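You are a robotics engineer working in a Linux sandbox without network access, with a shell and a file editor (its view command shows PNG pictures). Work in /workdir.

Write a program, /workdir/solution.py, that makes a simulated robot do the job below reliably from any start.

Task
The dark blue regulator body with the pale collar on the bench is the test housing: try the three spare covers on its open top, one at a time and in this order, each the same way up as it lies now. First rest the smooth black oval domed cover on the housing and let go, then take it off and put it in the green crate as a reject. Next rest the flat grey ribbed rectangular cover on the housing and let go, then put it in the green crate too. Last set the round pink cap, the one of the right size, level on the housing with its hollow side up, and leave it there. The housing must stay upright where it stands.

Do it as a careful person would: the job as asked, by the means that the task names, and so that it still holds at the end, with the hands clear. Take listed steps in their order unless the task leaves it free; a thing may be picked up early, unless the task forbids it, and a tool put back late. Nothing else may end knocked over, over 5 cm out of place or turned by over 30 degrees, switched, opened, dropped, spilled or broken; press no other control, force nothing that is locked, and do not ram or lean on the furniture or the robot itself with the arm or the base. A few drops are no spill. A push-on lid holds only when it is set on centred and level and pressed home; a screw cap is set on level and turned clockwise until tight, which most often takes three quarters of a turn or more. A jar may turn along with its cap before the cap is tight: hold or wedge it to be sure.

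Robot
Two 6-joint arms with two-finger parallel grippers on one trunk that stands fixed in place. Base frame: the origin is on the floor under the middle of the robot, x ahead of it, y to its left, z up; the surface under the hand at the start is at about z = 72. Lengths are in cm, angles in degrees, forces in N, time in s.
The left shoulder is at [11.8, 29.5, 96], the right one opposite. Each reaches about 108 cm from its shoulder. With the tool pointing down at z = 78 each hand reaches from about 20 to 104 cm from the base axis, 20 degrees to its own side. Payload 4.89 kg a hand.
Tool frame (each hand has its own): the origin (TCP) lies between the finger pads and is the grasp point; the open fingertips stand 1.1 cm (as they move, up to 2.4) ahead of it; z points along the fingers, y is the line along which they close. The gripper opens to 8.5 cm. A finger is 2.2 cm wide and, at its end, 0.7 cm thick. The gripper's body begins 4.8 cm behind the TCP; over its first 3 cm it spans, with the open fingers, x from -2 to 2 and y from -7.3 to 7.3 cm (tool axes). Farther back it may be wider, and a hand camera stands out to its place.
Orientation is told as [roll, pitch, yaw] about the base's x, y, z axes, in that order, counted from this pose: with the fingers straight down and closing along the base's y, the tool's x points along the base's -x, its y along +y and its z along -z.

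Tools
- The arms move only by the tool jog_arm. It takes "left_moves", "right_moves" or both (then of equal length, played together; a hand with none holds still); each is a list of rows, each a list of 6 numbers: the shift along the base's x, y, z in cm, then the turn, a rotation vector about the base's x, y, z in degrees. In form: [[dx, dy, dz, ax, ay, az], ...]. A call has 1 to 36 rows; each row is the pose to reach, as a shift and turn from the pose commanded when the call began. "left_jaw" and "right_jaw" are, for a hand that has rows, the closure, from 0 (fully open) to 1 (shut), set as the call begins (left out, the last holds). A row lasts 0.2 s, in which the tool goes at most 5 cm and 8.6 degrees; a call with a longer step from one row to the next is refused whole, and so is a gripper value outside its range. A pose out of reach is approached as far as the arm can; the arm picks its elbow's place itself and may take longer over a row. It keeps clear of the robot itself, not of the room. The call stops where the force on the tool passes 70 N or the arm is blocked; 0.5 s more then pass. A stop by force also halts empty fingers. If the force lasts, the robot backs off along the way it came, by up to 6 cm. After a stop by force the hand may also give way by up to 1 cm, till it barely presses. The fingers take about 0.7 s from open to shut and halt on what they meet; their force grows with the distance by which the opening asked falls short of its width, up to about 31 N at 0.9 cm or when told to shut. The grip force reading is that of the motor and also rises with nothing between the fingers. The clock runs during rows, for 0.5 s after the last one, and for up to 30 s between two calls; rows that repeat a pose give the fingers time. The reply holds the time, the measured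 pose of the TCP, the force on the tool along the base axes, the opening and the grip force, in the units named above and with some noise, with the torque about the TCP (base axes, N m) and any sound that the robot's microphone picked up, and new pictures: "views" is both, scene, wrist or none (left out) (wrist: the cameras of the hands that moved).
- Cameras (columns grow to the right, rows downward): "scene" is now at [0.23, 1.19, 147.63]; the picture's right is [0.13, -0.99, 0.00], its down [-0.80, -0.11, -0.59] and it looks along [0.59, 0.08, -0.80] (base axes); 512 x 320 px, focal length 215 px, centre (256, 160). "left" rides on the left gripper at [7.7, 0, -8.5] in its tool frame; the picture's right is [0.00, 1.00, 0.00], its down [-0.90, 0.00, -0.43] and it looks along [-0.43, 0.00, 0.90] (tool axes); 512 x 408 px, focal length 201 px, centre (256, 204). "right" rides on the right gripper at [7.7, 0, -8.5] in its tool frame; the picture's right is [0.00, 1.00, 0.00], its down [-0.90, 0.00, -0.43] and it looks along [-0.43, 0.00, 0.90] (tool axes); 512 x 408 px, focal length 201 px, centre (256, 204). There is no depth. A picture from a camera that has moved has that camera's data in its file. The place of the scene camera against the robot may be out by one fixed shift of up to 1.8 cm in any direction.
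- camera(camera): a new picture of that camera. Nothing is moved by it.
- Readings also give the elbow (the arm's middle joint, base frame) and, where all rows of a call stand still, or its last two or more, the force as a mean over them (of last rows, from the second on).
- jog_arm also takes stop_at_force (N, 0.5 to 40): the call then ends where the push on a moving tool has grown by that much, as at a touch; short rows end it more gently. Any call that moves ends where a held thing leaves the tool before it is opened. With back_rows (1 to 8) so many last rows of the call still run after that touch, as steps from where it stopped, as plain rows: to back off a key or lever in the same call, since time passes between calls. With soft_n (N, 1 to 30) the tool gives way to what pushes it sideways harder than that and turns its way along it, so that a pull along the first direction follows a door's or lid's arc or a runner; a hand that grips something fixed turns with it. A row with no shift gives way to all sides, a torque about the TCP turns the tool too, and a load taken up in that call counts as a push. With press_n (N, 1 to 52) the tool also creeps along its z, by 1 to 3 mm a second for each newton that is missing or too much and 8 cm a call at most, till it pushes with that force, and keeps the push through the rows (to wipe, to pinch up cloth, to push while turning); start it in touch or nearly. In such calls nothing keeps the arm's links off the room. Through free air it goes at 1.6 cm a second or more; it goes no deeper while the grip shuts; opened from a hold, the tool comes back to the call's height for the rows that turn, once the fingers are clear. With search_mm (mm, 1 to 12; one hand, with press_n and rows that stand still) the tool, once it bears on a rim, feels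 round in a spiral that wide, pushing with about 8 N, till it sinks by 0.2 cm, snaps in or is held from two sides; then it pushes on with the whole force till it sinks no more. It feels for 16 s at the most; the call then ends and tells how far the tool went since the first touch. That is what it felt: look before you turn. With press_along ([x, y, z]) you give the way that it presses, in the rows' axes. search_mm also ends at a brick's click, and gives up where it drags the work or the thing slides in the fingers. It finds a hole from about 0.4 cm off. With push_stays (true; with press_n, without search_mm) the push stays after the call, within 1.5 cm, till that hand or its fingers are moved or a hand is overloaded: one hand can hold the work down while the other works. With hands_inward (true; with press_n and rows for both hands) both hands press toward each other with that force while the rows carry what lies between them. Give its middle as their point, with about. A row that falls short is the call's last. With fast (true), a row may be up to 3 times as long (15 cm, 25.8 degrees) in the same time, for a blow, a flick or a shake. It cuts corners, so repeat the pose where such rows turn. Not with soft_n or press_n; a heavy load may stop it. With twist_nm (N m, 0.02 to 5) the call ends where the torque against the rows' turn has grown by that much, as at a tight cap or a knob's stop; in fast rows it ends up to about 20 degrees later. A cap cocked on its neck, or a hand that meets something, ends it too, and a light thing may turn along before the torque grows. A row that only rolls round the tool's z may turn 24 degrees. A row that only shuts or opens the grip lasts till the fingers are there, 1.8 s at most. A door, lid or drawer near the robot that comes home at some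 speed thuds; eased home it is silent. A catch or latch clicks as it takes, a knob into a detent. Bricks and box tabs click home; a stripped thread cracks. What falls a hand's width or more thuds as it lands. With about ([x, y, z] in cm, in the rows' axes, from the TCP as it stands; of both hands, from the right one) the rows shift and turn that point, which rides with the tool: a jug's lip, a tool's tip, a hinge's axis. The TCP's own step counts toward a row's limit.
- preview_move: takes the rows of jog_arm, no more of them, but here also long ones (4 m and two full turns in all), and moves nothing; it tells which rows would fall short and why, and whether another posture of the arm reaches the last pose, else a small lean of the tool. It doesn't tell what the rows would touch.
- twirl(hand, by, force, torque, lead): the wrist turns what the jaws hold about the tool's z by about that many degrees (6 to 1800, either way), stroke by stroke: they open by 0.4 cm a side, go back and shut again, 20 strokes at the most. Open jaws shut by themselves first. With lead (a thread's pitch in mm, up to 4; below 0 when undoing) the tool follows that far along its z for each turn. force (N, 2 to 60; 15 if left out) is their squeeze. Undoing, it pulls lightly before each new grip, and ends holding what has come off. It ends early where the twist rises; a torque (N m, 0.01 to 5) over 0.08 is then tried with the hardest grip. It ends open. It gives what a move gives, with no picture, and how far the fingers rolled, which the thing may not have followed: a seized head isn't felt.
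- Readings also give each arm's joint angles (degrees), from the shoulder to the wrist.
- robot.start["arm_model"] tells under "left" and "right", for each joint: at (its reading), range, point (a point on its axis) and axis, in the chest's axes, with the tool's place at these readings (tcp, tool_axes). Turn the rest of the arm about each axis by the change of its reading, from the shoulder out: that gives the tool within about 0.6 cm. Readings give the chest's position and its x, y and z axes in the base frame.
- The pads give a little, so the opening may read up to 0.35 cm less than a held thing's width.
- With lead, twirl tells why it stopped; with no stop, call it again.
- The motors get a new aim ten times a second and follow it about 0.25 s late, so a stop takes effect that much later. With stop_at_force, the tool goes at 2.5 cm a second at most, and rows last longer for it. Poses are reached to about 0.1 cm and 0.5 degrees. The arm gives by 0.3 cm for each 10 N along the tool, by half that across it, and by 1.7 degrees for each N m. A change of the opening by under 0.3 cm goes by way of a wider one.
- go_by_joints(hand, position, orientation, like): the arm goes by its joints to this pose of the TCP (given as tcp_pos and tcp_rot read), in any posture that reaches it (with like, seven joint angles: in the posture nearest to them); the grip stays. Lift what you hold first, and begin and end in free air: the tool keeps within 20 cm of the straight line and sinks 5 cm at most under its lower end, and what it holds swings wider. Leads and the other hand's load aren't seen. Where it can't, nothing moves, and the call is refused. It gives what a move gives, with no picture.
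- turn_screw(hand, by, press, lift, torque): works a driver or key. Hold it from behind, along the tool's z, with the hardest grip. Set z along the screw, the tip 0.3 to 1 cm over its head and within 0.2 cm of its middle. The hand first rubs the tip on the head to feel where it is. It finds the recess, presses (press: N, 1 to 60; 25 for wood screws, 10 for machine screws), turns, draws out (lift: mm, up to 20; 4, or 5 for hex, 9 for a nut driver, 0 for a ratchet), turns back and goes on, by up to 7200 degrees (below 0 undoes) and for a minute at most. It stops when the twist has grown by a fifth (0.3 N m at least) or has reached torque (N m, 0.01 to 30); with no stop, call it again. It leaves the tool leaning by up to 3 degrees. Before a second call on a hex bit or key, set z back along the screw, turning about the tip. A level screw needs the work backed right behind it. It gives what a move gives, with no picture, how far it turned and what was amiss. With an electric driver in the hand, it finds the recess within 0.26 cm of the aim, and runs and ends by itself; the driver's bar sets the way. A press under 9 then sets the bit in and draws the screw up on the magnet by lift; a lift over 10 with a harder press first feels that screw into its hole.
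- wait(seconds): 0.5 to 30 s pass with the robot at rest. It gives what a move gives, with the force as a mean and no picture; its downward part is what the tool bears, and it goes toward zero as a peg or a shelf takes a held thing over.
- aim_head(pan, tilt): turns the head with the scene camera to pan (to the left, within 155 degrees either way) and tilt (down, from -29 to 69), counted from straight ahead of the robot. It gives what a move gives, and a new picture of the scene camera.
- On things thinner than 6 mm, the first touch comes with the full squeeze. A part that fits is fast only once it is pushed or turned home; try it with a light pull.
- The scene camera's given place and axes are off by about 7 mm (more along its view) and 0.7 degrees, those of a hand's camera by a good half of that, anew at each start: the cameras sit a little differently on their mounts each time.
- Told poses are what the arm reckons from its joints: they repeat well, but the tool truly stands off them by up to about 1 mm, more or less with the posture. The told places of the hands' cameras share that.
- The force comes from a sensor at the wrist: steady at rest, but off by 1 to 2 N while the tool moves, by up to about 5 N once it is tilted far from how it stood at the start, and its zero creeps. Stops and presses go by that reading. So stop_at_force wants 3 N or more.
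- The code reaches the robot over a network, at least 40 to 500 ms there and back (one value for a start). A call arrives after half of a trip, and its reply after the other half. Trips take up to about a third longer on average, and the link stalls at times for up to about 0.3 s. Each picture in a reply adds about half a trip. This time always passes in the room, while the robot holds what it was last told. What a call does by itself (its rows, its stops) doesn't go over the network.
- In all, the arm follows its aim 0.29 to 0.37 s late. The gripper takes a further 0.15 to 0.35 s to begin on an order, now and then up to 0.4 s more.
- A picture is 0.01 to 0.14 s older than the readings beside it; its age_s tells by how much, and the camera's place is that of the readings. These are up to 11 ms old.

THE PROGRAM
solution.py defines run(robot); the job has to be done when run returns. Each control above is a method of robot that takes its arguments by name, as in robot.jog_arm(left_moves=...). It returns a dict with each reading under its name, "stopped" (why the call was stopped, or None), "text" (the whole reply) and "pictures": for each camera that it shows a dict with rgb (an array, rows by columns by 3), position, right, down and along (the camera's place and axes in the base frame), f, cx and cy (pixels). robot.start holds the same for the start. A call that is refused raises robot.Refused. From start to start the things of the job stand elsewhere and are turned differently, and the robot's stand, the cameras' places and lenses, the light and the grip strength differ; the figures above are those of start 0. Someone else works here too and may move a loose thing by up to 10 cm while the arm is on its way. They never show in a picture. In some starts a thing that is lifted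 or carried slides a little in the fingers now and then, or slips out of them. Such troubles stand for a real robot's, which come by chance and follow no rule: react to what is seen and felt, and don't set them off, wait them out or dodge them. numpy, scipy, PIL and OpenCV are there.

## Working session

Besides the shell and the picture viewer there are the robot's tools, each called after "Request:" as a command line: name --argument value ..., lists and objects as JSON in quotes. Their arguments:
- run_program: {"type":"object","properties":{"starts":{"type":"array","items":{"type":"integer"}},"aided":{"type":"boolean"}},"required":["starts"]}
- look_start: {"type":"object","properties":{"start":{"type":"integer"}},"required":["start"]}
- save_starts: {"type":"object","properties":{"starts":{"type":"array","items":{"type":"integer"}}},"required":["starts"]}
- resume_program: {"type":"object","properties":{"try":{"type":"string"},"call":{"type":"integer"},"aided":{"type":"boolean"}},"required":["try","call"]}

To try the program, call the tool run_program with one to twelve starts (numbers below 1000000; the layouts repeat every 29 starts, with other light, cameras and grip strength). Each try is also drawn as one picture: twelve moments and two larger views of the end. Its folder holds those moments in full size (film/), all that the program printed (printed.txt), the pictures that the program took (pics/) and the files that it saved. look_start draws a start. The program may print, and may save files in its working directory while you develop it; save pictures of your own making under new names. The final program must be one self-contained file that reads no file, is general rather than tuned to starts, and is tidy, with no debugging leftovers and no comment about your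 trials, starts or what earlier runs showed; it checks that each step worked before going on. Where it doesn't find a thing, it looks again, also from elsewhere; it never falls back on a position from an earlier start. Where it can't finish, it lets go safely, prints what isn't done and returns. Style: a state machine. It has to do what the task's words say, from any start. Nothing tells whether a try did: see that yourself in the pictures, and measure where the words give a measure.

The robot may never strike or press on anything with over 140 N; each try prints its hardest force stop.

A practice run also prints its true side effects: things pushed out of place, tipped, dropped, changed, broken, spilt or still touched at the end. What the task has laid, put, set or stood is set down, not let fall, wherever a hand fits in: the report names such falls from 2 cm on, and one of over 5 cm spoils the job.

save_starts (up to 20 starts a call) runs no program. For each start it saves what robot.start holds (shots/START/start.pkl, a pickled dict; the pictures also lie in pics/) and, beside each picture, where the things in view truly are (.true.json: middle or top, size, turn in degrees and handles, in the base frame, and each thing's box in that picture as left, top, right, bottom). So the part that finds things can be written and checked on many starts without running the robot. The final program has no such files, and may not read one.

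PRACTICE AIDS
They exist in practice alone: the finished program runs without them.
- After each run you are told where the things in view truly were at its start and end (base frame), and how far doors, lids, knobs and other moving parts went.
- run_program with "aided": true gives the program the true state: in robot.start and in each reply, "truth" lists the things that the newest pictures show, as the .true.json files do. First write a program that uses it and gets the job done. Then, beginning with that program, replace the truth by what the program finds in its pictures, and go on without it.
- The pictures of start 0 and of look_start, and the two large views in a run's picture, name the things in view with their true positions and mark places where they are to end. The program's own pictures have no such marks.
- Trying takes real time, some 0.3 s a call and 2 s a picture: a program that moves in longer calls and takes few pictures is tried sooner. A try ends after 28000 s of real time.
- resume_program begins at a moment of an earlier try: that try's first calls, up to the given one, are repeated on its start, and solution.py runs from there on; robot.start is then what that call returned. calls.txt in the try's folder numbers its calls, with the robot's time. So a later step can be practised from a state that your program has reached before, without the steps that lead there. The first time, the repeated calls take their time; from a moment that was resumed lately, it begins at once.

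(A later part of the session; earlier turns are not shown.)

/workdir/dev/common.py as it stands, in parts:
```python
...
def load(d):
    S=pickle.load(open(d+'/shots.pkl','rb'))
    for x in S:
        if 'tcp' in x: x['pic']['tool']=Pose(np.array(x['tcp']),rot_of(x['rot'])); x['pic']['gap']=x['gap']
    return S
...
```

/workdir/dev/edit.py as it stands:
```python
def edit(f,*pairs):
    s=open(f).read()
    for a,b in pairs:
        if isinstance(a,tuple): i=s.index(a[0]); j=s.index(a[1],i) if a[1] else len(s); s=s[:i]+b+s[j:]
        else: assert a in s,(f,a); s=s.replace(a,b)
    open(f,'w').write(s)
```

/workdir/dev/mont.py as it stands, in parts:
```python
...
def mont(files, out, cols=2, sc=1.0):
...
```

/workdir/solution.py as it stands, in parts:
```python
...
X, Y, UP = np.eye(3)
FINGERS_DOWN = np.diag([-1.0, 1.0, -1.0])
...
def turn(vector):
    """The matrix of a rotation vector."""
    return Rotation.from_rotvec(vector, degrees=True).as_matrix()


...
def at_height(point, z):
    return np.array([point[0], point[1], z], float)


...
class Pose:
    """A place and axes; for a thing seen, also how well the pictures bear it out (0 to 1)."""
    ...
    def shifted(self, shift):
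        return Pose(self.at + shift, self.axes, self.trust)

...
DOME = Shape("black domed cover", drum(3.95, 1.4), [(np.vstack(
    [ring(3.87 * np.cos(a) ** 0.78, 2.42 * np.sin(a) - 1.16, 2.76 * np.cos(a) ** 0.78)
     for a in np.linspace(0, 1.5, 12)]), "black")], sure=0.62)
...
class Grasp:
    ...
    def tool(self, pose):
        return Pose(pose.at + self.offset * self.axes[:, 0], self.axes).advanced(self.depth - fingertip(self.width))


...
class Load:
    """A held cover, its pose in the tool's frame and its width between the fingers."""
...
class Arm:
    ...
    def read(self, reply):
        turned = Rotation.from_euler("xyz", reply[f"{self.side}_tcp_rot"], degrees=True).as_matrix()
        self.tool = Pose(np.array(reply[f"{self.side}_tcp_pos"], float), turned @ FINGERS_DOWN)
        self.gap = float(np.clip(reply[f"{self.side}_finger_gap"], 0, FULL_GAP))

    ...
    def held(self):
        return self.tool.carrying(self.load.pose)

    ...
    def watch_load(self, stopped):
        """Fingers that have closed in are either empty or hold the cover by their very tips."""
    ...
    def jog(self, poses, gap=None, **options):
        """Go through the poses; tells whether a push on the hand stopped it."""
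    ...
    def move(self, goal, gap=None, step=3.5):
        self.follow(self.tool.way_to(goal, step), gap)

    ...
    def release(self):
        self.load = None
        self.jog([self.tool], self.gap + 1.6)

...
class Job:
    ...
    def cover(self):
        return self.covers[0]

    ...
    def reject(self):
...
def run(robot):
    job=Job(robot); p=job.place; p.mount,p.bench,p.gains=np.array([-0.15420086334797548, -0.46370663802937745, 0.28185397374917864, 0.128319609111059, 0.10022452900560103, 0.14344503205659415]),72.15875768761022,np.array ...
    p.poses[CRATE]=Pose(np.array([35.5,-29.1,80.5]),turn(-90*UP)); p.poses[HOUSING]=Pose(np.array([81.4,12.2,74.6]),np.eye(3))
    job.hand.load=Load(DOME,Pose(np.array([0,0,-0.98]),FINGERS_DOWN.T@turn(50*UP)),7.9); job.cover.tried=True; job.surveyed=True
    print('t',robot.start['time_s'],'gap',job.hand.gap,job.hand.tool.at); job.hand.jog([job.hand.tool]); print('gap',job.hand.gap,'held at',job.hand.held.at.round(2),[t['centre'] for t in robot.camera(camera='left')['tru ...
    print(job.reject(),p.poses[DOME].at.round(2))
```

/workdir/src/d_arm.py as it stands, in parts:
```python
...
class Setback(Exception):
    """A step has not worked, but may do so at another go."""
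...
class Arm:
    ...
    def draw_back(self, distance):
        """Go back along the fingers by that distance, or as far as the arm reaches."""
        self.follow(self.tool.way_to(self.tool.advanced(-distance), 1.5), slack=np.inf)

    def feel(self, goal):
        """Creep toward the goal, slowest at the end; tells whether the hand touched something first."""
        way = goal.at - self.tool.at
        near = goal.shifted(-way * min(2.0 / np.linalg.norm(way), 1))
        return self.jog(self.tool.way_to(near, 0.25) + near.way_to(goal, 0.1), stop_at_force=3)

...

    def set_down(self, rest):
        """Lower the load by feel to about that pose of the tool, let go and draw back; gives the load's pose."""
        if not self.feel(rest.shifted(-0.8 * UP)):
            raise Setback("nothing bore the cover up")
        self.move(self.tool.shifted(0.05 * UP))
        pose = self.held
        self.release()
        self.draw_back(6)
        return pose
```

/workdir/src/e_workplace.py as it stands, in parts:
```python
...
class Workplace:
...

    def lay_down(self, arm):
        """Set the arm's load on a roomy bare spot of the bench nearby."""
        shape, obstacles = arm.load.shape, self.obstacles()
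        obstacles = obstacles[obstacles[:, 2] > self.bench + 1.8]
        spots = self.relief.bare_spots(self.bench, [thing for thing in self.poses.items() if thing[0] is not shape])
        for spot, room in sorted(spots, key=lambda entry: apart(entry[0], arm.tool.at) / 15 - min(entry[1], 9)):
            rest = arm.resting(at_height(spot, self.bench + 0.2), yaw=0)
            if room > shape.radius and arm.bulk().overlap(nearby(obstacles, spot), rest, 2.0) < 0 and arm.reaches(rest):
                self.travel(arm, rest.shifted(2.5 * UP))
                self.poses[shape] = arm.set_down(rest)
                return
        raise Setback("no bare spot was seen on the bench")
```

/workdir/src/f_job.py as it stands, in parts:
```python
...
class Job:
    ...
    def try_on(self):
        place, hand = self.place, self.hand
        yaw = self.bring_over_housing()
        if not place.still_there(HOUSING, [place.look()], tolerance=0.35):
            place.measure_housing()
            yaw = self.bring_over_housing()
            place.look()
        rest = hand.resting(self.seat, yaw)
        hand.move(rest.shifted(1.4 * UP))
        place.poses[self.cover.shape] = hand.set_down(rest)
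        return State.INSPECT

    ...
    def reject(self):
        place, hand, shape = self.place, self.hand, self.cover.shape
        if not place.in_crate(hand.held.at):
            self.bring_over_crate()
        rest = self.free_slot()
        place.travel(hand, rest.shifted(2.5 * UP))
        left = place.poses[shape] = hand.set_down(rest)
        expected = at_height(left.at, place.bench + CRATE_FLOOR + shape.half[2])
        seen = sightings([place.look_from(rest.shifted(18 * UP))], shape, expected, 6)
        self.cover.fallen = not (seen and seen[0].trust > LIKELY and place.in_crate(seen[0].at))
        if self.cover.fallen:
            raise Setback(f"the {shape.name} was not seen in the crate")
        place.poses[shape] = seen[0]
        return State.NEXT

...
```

Request:
resume_program --try "022_start123" --call 96 --aided true

```text
start 123: the program ran to its end; ended at 189 s after 9 calls; force stops 0; side effects: none; picture: runs/025_start123/film.png
truly, at the start (base frame, cm): domed plastic cover middle [44.1, 19.5, 73.4], turned 49.0 degrees; regulator body middle [81.4, 12.2, 74.6], turned -100.0 degrees; crate plastic top [35.5, -29.1, 73.2], turned -90.0 degrees; ribbed plastic cover middle [55.1, 7.0, 72.6], turned 12.0 degrees; bottle cap middle [46.4, 35.3, 72.8], turned 38.0 degrees
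truly, at the end (base frame, cm): domed plastic cover middle [38.7, -23.3, 74.6], turned 45.0 degrees; regulator body middle [81.4, 12.2, 74.6], turned -99.0 degrees; crate plastic top [35.5, -29.1, 73.2], turned -90.0 degrees; ribbed plastic cover middle [55.1, 7.0, 72.6], turned 12.0 degrees; bottle cap middle [46.4, 35.3, 72.8], turned 38.0 degrees; green crate middle [35.5, -29.1, 80.5], turned -90.0 degrees; broken plastic housing middle [64.9, -27.0, 73.4], turned 156.0 degrees; yellow sack end middle [66.7, -14.9, 72.2], turned -90.0 degrees; grey sack end middle [70.3, -34.1, 72.2], turned -90.0 degrees; full yellow sack middle [62.9, -52.2, 80.4], turned -90.0 degrees; cold chisel middle [73.8, -16.6, 73.1], turned -99.0 degrees; club hammer middle [61.7, -3.0, 73.9], turned -93.0 degrees; rubber gasket middle [75.3, -32.2, 73.4], turned -91.0 degrees; crumpled foil middle [76.0, -33.4, 72.8], turned -90.0 degrees
t 174.2 gap 7.92 [ 38.52 -23.15  74.55]
gap 7.92 held at [ 38.52 -23.15  75.53] [[38.6, -23.1, 75.5]]
State.NEXT [ 38.67 -23.24  74.75]
```

```bash
cd /workdir && python3 - <<'E'
s=open('solution.py').read()
s=s.replace("    job.hand.load=Load(DOME,","    h=job.hand; h.release(); h.move(Pose(at_height(h.tool.at,76.6),h.tool.axes)); h.jog([h.tool],0.0)\n    job.hand.load=Load(DOME,")
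open('solution.py','w').write(s)
E
```

```text
(no output)
```

Request:
resume_program --try "022_start123" --call 96 --aided true

```text
start 123: the program crashed; ended at 183 s after 6 calls; force stops 0; side effects: none; picture: runs/026_start123/film.png
truly, at the start (base frame, cm): domed plastic cover middle [44.1, 19.5, 73.4], turned 49.0 degrees; regulator body middle [81.4, 12.2, 74.6], turned -100.0 degrees; crate plastic top [35.5, -29.1, 73.2], turned -90.0 degrees; ribbed plastic cover middle [55.1, 7.0, 72.6], turned 12.0 degrees; bottle cap middle [46.4, 35.3, 72.8], turned 38.0 degrees
truly, at the end (base frame, cm): domed plastic cover middle [38.5, -23.1, 74.6], turned 51.0 degrees; regulator body middle [81.4, 12.2, 74.6], turned -99.0 degrees; crate plastic top [35.5, -29.1, 73.2], turned -90.0 degrees; ribbed plastic cover middle [55.1, 7.0, 72.6], turned 12.0 degrees; green crate middle [35.5, -29.1, 80.5], turned -90.0 degrees; broken plastic housing middle [64.9, -27.0, 73.4], turned 156.0 degrees; yellow sack end middle [66.7, -14.9, 72.2], turned -90.0 degrees; grey sack end middle [70.3, -34.1, 72.2], turned -90.0 degrees; cold chisel middle [73.8, -16.6, 73.1], turned -99.0 degrees; full yellow sack middle [62.9, -52.2, 80.4], turned -90.0 degrees; rubber gasket middle [75.3, -32.2, 73.4], turned -91.0 degrees; club hammer middle [61.7, -3.0, 73.9], turned -93.0 degrees; crumpled foil middle [76.0, -33.4, 72.8], turned -90.0 degrees; plastic ring middle [67.4, 7.8, 72.8], turned -96.0 degrees; rubber wheel middle [81.9, -25.1, 74.7], turned -88.0 degrees
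t 173.9 gap 6.57 [ 38.48 -23.09  76.62]
gap 6.57 held at [ 38.47 -23.09  74.86] [[38.5, -23.1, 74.6]]
Traceback (most recent call last):
  File "solution.py", line 1349, in run
    print(job.reject(),p.poses[DOME].at.round(2))
          ~~~~~~~~~~^^
  File "solution.py", line 1295, in reject
    place.travel(hand, rest.shifted(2.5 * UP))
    ~~~~~~~~~~~~^^^^^^^^^^^^^^^^^^^^^^^^^^^^^^
  File "solution.py", line 925, in travel
    arm.follow([pose for here, there in zip(path, path[1:]) for pose in here.way_to(there, 4.0)], gap)
    ~~~~~~~~~~^^^^^^^^^^^^^^^^^^^^^^^^^^^^^^^^^^^^^^^^^^^^^^^^^^^^^^^^^^^^^^^^^^^^^^^^^^^^^^^^^^^^^^^^
  File "solution.py", line 837, in follow
    if self.jog(poses + [goal, goal], gap):
       ~~~~~~~~^^^^^^^^^^^^^^^^^^^^^^^^^^^
  File "solution.py", line 827, in jog
    self.watch_load(reply["stopped"] or "")
    ~~~~~~~~~~~~~~~^^^^^^^^^^^^^^^^^^^^^^^^
  File "solution.py", line 815, in watch_load
    raise Dropped(self.tool.at)
<run_path>.Dropped: it slipped out of the fingers
```

```bash
cd /workdir && python3 - <<'E'
s=open('solution.py').read()
i=s.index("    h=job.hand; h.release()")
s=s[:i]+'''    h=job.hand; job.cover.tried=True; job.surveyed=True
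    deep=Load(DOME,Pose(np.array([0,0,-0.98]),FINGERS_DOWN.T@turn(50*UP)),7.9); h.load=deep
    travel=p.travel
    def staged(arm,goal,gap=None):
        p.travel=travel
        h.release(); h.move(Pose(at_height(h.tool.at,76.6),h.tool.axes)); h.jog([h.tool],0.0); h.load=deep; h.jog([h.tool])
        print('gap',h.gap,'tcp',h.tool.at,'held at',h.held.at.round(2))
    p.travel=staged
    print(job.reject(),p.poses[DOME].at.round(2))
'''
open('solution.py','w').write(s)
import ast; ast.parse(s)
E
tail -14 solution.py | cut -c1-150
```

```text
def run(robot):
    job=Job(robot); p=job.place; p.mount,p.bench,p.gains=np.array([-0.15420086334797548, -0.46370663802937745, 0.28185397374917864, 0.128319609111059,
    p.poses[CRATE]=Pose(np.array([35.5,-29.1,80.5]),turn(-90*UP)); p.poses[HOUSING]=Pose(np.array([81.4,12.2,74.6]),np.eye(3))
    h=job.hand; job.cover.tried=True; job.surveyed=True
    deep=Load(DOME,Pose(np.array([0,0,-0.98]),FINGERS_DOWN.T@turn(50*UP)),7.9); h.load=deep
    travel=p.travel
    def staged(arm,goal,gap=None):
        p.travel=travel
        h.release(); h.move(Pose(at_height(h.tool.at,76.6),h.tool.axes)); h.jog([h.tool],0.0); h.load=deep; h.jog([h.tool])
        print('gap',h.gap,'tcp',h.tool.at,'held at',h.held.at.round(2))
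    p.travel=staged
    print(job.reject(),p.poses[DOME].at.round(2))
```

Request:
resume_program --try "022_start123" --call 96 --aided true

```text
start 123: the program crashed; ended at 178 s after 2 calls; force stops 0; side effects: dome is still touched; picture: runs/027_start123/film.png
truly, at the start (base frame, cm): domed plastic cover middle [44.1, 19.5, 73.4], turned 49.0 degrees; regulator body middle [81.4, 12.2, 74.6], turned -100.0 degrees; crate plastic top [35.5, -29.1, 73.2], turned -90.0 degrees; ribbed plastic cover middle [55.1, 7.0, 72.6], turned 12.0 degrees; bottle cap middle [46.4, 35.3, 72.8], turned 38.0 degrees
truly, at the end (base frame, cm): domed plastic cover middle [39.5, -23.7, 74.6], turned 98.0 degrees; regulator body middle [81.4, 12.2, 74.6], turned -99.0 degrees; crate plastic top [35.5, -29.1, 73.2], turned -90.0 degrees; ribbed plastic cover middle [55.1, 7.0, 72.6], turned 12.0 degrees; green crate middle [35.5, -29.1, 80.5], turned -90.0 degrees; broken plastic housing middle [64.9, -27.0, 73.4], turned 156.0 degrees; yellow sack end middle [66.7, -14.9, 72.2], turned -90.0 degrees; grey sack end middle [70.3, -34.1, 72.2], turned -90.0 degrees; cold chisel middle [73.8, -16.6, 73.1], turned -99.0 degrees; full yellow sack middle [62.9, -52.2, 80.4], turned -90.0 degrees; rubber gasket middle [75.3, -32.2, 73.4], turned -91.0 degrees; club hammer middle [61.7, -3.0, 73.9], turned -93.0 degrees; crumpled foil middle [76.0, -33.4, 72.8], turned -90.0 degrees; pipe bush middle [76.3, -8.4, 73.6], turned -77.0 degrees; plastic ring middle [67.4, 7.8, 72.8], turned -96.0 degrees; rubber wheel middle [81.9, -25.1, 74.7], turned -88.0 degrees
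Traceback (most recent call last):
  File "solution.py", line 1354, in run
    print(job.reject(),p.poses[DOME].at.round(2))
          ~~~~~~~~~~^^
  File "solution.py", line 1295, in reject
    place.travel(hand, rest.shifted(2.5 * UP))
    ~~~~~~~~~~~~^^^^^^^^^^^^^^^^^^^^^^^^^^^^^^
  File "solution.py", line 1351, in staged
    h.release(); h.move(Pose(at_height(h.tool.at,76.6),h.tool.axes)); h.jog([h.tool],0.0); h.load=deep; h.jog([h.tool])
                 ~~~~~~^^^^^^^^^^^^^^^^^^^^^^^^^^^^^^^^^^^^^^^^^^^^^
  File "solution.py", line 844, in move
    self.follow(self.tool.way_to(goal, step), gap)
    ~~~~~~~~~~~^^^^^^^^^^^^^^^^^^^^^^^^^^^^^^^^^^^
  File "solution.py", line 841, in follow
    raise Setback(f"the {self.side} hand fell short")
<run_path>.Setback: the left hand fell short
```

```bash
cd /workdir && tail -5 runs/027_start123/calls.txt | tr '\n' ';'; python3 - <<'E'
s=open('solution.py').read()
s=s.replace("    h=job.hand; job.cover.tried=True; job.surveyed=True\n",'''    h=job.hand; job.cover.tried=True; job.surveyed=True
    def show(r): print(r['time_s'],r['left_tcp_pos'],r['left_tcp_rot'],r['left_ft_force'],r['left_finger_gap'],(r.get('stopped') or '')[:60])
    show(robot.start); rd=h.read
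    def read(r): show(r); rd(r)
    h.read=read
''').replace("    print(job.reject(),p.poses[DOME].at.round(2))","    try: print(job.reject(),p.poses[DOME].at.round(2))\n    except Setback as e: print('setback',e)")
open('solution.py','w').write(s)
E
```

```text
94 167.2 s camera;95 171.2 s jog_arm;96 172.6 s jog_arm;97 175.5 s jog_arm;98 177.8 s jog_arm;
```

Request:
resume_program --try "022_start123" --call 96 --aided true

```text
start 123: the program ran to its end; ended at 190 s after 10 calls; force stops 0; side effects: none; picture: runs/028_start123/film.png
truly, at the start (base frame, cm): domed plastic cover middle [44.1, 19.5, 73.4], turned 49.0 degrees; regulator body middle [81.4, 12.2, 74.6], turned -100.0 degrees; crate plastic top [35.5, -29.1, 73.2], turned -90.0 degrees; ribbed plastic cover middle [55.1, 7.0, 72.6], turned 12.0 degrees; bottle cap middle [46.4, 35.3, 72.8], turned 38.0 degrees
truly, at the end (base frame, cm): domed plastic cover middle [38.6, -23.1, 74.6], turned 45.0 degrees; regulator body middle [81.4, 12.2, 74.6], turned -99.0 degrees; crate plastic top [35.5, -29.1, 73.2], turned -90.0 degrees; ribbed plastic cover middle [55.1, 7.0, 72.6], turned 12.0 degrees; bottle cap middle [46.4, 35.3, 72.8], turned 38.0 degrees; green crate middle [35.5, -29.1, 80.5], turned -90.0 degrees; broken plastic housing middle [64.9, -27.0, 73.4], turned 156.0 degrees; yellow sack end middle [66.7, -14.9, 72.2], turned -90.0 degrees; grey sack end middle [70.3, -34.1, 72.2], turned -90.0 degrees; full yellow sack middle [62.9, -52.2, 80.4], turned -90.0 degrees; cold chisel middle [73.8, -16.6, 73.1], turned -99.0 degrees; club hammer middle [61.7, -3.0, 73.9], turned -93.0 degrees; rubber gasket middle [75.3, -32.2, 73.4], turned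 -91.0 degrees; crumpled foil middle [76.0, -33.4, 72.8], turned -90.0 degrees
174.2 [38.52, -23.15, 74.55] [0.0, 0.2, -0.2] [0.0, 1.0, 1.0] 7.92 stopped in row 16 (left hand): the force on the tool changed
175.8 [38.52, -23.15, 74.55] [0.0, 0.2, -0.2] [-0.3, 0.4, 0.1] 8.53 
177.4 [38.48, -23.1, 76.6] [0.0, 0.2, -0.2] [-0.1, 0.3, 0.2] 8.53 
179.6 [38.48, -23.1, 76.62] [-0.1, 0.2, -0.2] [-0.3, 0.7, -0.3] 6.68 
180.7 [38.48, -23.1, 76.62] [-0.1, 0.2, -0.2] [-0.5, 0.3, -0.3] 6.68 
gap 6.68 tcp [ 38.48 -23.1   76.62] held at [ 38.47 -23.1   74.89]
182.0 [38.48, -23.12, 76.62] [-0.1, 0.2, -0.2] [-0.2, 0.9, 0.7] 6.68 stopped in row 2 (left hand): the force on the tool changed 
183.6 [38.48, -23.12, 76.62] [-0.1, 0.2, -0.2] [0.1, 0.7, 0.2] 6.68 
185.1 [38.48, -23.12, 76.62] [-0.1, 0.2, -0.2] [-0.1, 0.4, 0.3] 8.36 
187.3 [38.54, -23.09, 82.66] [-0.1, 0.2, -0.2] [-0.4, 0.8, -0.5] 8.36 
189.4 [38.47, -23.1, 91.76] [0.3, 0.0, 0.3] [-0.2, 0.2, -0.3] 8.36 
State.NEXT [ 38.53 -23.07  74.75]
```

```bash
cd /workdir && ls runs/027_start123 runs/027_start123/film runs/027_start123/pics | tr '\n' ' '; for f in runs/027_start123/pics/*left.json runs/023_start123/pics/*left.json; do echo; echo $f; cat $f; done; python3 - <<'E'
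import cv2,glob,sys
sys.path.insert(0,'dev'); from mont import mont
F=sorted(glob.glob('runs/027_start123/film/*.png'))[-2:]+sorted(glob.glob('runs/023_start123/film/*.png'))[-1:]
ims=[cv2.imread(f) for f in F]; print([i.shape for i in ims],F)
ims=[i[int(.2*i.shape[0]):int(.75*i.shape[0]),int(.35*i.shape[1]):int(.8*i.shape[1])] for i in ims]
mont([cv2.resize(i,(400,306),interpolation=cv2.INTER_CUBIC) for i in ims],'dev/a.png',3,1)
E
```

```text
runs/027_start123: calls.txt film film.png printed.txt solution.py  runs/027_start123/film: 00_167s.png 01_167s.png 02_167s.png 03_178s.png 04_178s.png 05_178s.png 06_178s.png 07_178s.png 08_178s.png 09_178s.png 10_178s.png 11_178s.png 
runs/027_start123/pics/*left.json

runs/023_start123/pics/121_left.json
{"position": [30.79, -22.97, 84.96], "right": [0.0039, 1.0, -0.0032], "down": [0.8999, -0.0021, 0.436], "along": [0.436, -0.0046, -0.8999], "f": 200.9, "cx": 256.0, "cy": 204.0, "age_s": 0.042}[(400, 640, 3), (400, 640, 3), (400, 640, 3)] ['runs/027_start123/film/10_178s.png', 'runs/027_start123/film/11_178s.png', 'runs/023_start123/film/11_184s.png']ls: cannot access 'runs/027_start123/pics': No such file or directory
cat: 'runs/027_start123/pics/*left.json': No such file or directory
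```

View /workdir/dev/a.png

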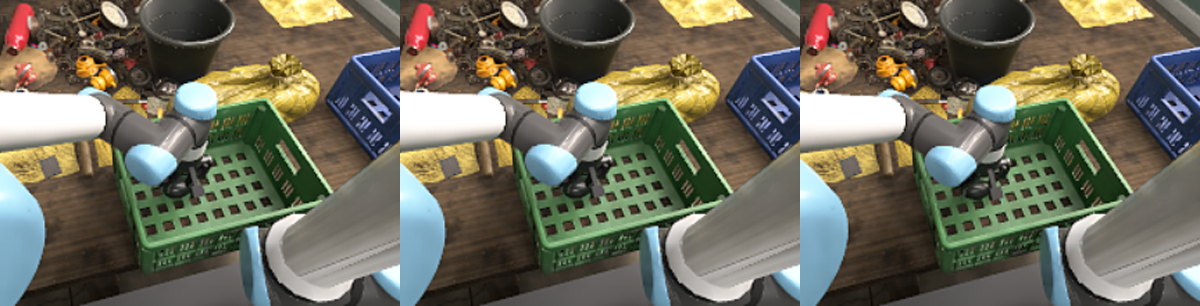

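```bash
cd /workdir && python3 - <<'E'
s=open('solution.py').read()
s=s.replace("        h.release(); h.move(Pose(at_height(h.tool.at,76.6),h.tool.axes)); h.jog([h.tool],0.0); h.load=deep; h.jog([h.tool])\n","        h.watch_load('')\n")
s=s.replace("r['left_ft_force'],r['left_finger_gap']","r['left_ft_force'],r['left_torque'],r['left_finger_gap']")
open('solution.py','w').write(s)
E
cp solution.py dev/harness123.py
```

```text
(no output)
```

Request:
resume_program --try "022_start123" --call 97 --aided true

```text
start 123: the program ran to its end; ended at 186 s after 6 calls; force stops 0; side effects: none; picture: runs/029_start123/film.png
truly, at the start (base frame, cm): domed plastic cover middle [44.1, 19.5, 73.4], turned 49.0 degrees; regulator body middle [81.4, 12.2, 74.6], turned -100.0 degrees; crate plastic top [35.5, -29.1, 73.2], turned -90.0 degrees; ribbed plastic cover middle [55.1, 7.0, 72.6], turned 12.0 degrees; bottle cap middle [46.4, 35.3, 72.8], turned 38.0 degrees
truly, at the end (base frame, cm): domed plastic cover middle [38.7, -22.8, 74.6], turned 47.0 degrees; regulator body middle [81.4, 12.2, 74.6], turned -99.0 degrees; crate plastic top [35.5, -29.1, 73.2], turned -90.0 degrees; ribbed plastic cover middle [55.1, 7.0, 72.6], turned 12.0 degrees; bottle cap middle [46.4, 35.3, 72.8], turned 38.0 degrees; green crate middle [35.5, -29.1, 80.5], turned -90.0 degrees; broken plastic housing middle [64.9, -27.0, 73.4], turned 156.0 degrees; yellow sack end middle [66.7, -14.9, 72.2], turned -90.0 degrees; grey sack end middle [70.3, -34.1, 72.2], turned -90.0 degrees; full yellow sack middle [62.9, -52.2, 80.4], turned -90.0 degrees; cold chisel middle [73.8, -16.6, 73.1], turned -99.0 degrees; club hammer middle [61.7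, -3.0, 73.9], turned -93.0 degrees; rubber gasket middle [75.3, -32.2, 73.4], turned -91.0 degrees; crumpled foil middle [76.0, -33.4, 72.8], turned -90.0 degrees
175.8 [38.52, -23.15, 74.56] [0.1, 0.7, -0.2] [-1.2, 0.6, 0.7] [-0.12, -0.1, -0.02] 7.92 
gap 7.92 tcp [ 38.52 -23.15  74.56] held at [ 38.53 -23.15  75.54]
177.5 [38.51, -23.18, 74.56] [0.3, 0.1, 0.3] [-0.3, 0.1, 1.3] [-0.07, -0.06, -0.02] 7.92 stopped in row 4 (left hand): the force on the tool changed 
179.0 [38.51, -23.18, 74.57] [0.3, 0.1, 0.3] [-0.5, 0.4, 0.7] [-0.09, -0.08, -0.03] 7.92 
180.6 [38.5, -23.17, 74.57] [0.2, -0.4, 0.3] [-0.4, 0.3, 0.2] [-0.02, -0.06, -0.01] 8.53 
182.9 [38.43, -23.12, 80.62] [0.2, -0.4, 0.3] [0.2, 0.3, 0.3] [-0.05, 0.02, -0.03] 8.53 
185.1 [38.47, -23.12, 91.79] [0.1, 0.3, -0.2] [-0.8, 0.2, -0.3] [-0.03, -0.12, -0.03] 8.53 
State.NEXT [ 38.7  -22.78  74.75]
```

```bash
cd /workdir && python3 - <<'E'
import sys; sys.path.insert(0,'dev')
from edit import edit
edit('src/d_arm.py',
(('    def set_down(self, rest):',None),
'''    def touch_down(self, rest):
        """Lower the load by feel to about that pose of the tool, until something bears it."""
        if not self.feel(rest.shifted(-0.8 * UP)):
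            raise Setback("nothing bore the cover up")
        self.move(self.tool.shifted(0.05 * UP))
'''))
edit('src/e_workplace.py',
('''    def lay_down(self, arm):''','''    def set_down(self, arm, rest):
        """Lower the arm's load, note where it lies, let go and draw back."""
        arm.touch_down(rest)
        self.poses[arm.load.shape] = arm.held
        arm.release()
        arm.draw_back(6)

    def lay_down(self, arm):'''),
('self.poses[shape] = arm.set_down(rest)','self.set_down(arm, rest)'))
edit('src/f_job.py',
('place.poses[self.cover.shape] = hand.set_down(rest)','place.set_down(hand, rest)'),
('''        left = place.poses[shape] = hand.set_down(rest)
        expected = at_height(left.at, place''','''        place.set_down(hand, rest)
        expected = at_height(place.poses[shape].at, place'''))
E
cat src/*.py > solution.py; grep -n "set_down\|touch_down" solution.py; awk 'length>120{print FNR": "length}' solution.py; python3 -c "exec(open('solution.py').read())"; tail -3 solution.py; md5sum solution.py
```

```text
867:    def touch_down(self, rest):
1039:    def set_down(self, arm, rest):
1041:        arm.touch_down(rest)
1055:                self.set_down(arm, rest)
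1249:        place.set_down(hand, rest)
1299:        place.set_down(hand, rest)

def run(robot):
    Job(robot).run()
88ccfc138c9c62371a50757894119094  solution.py
```

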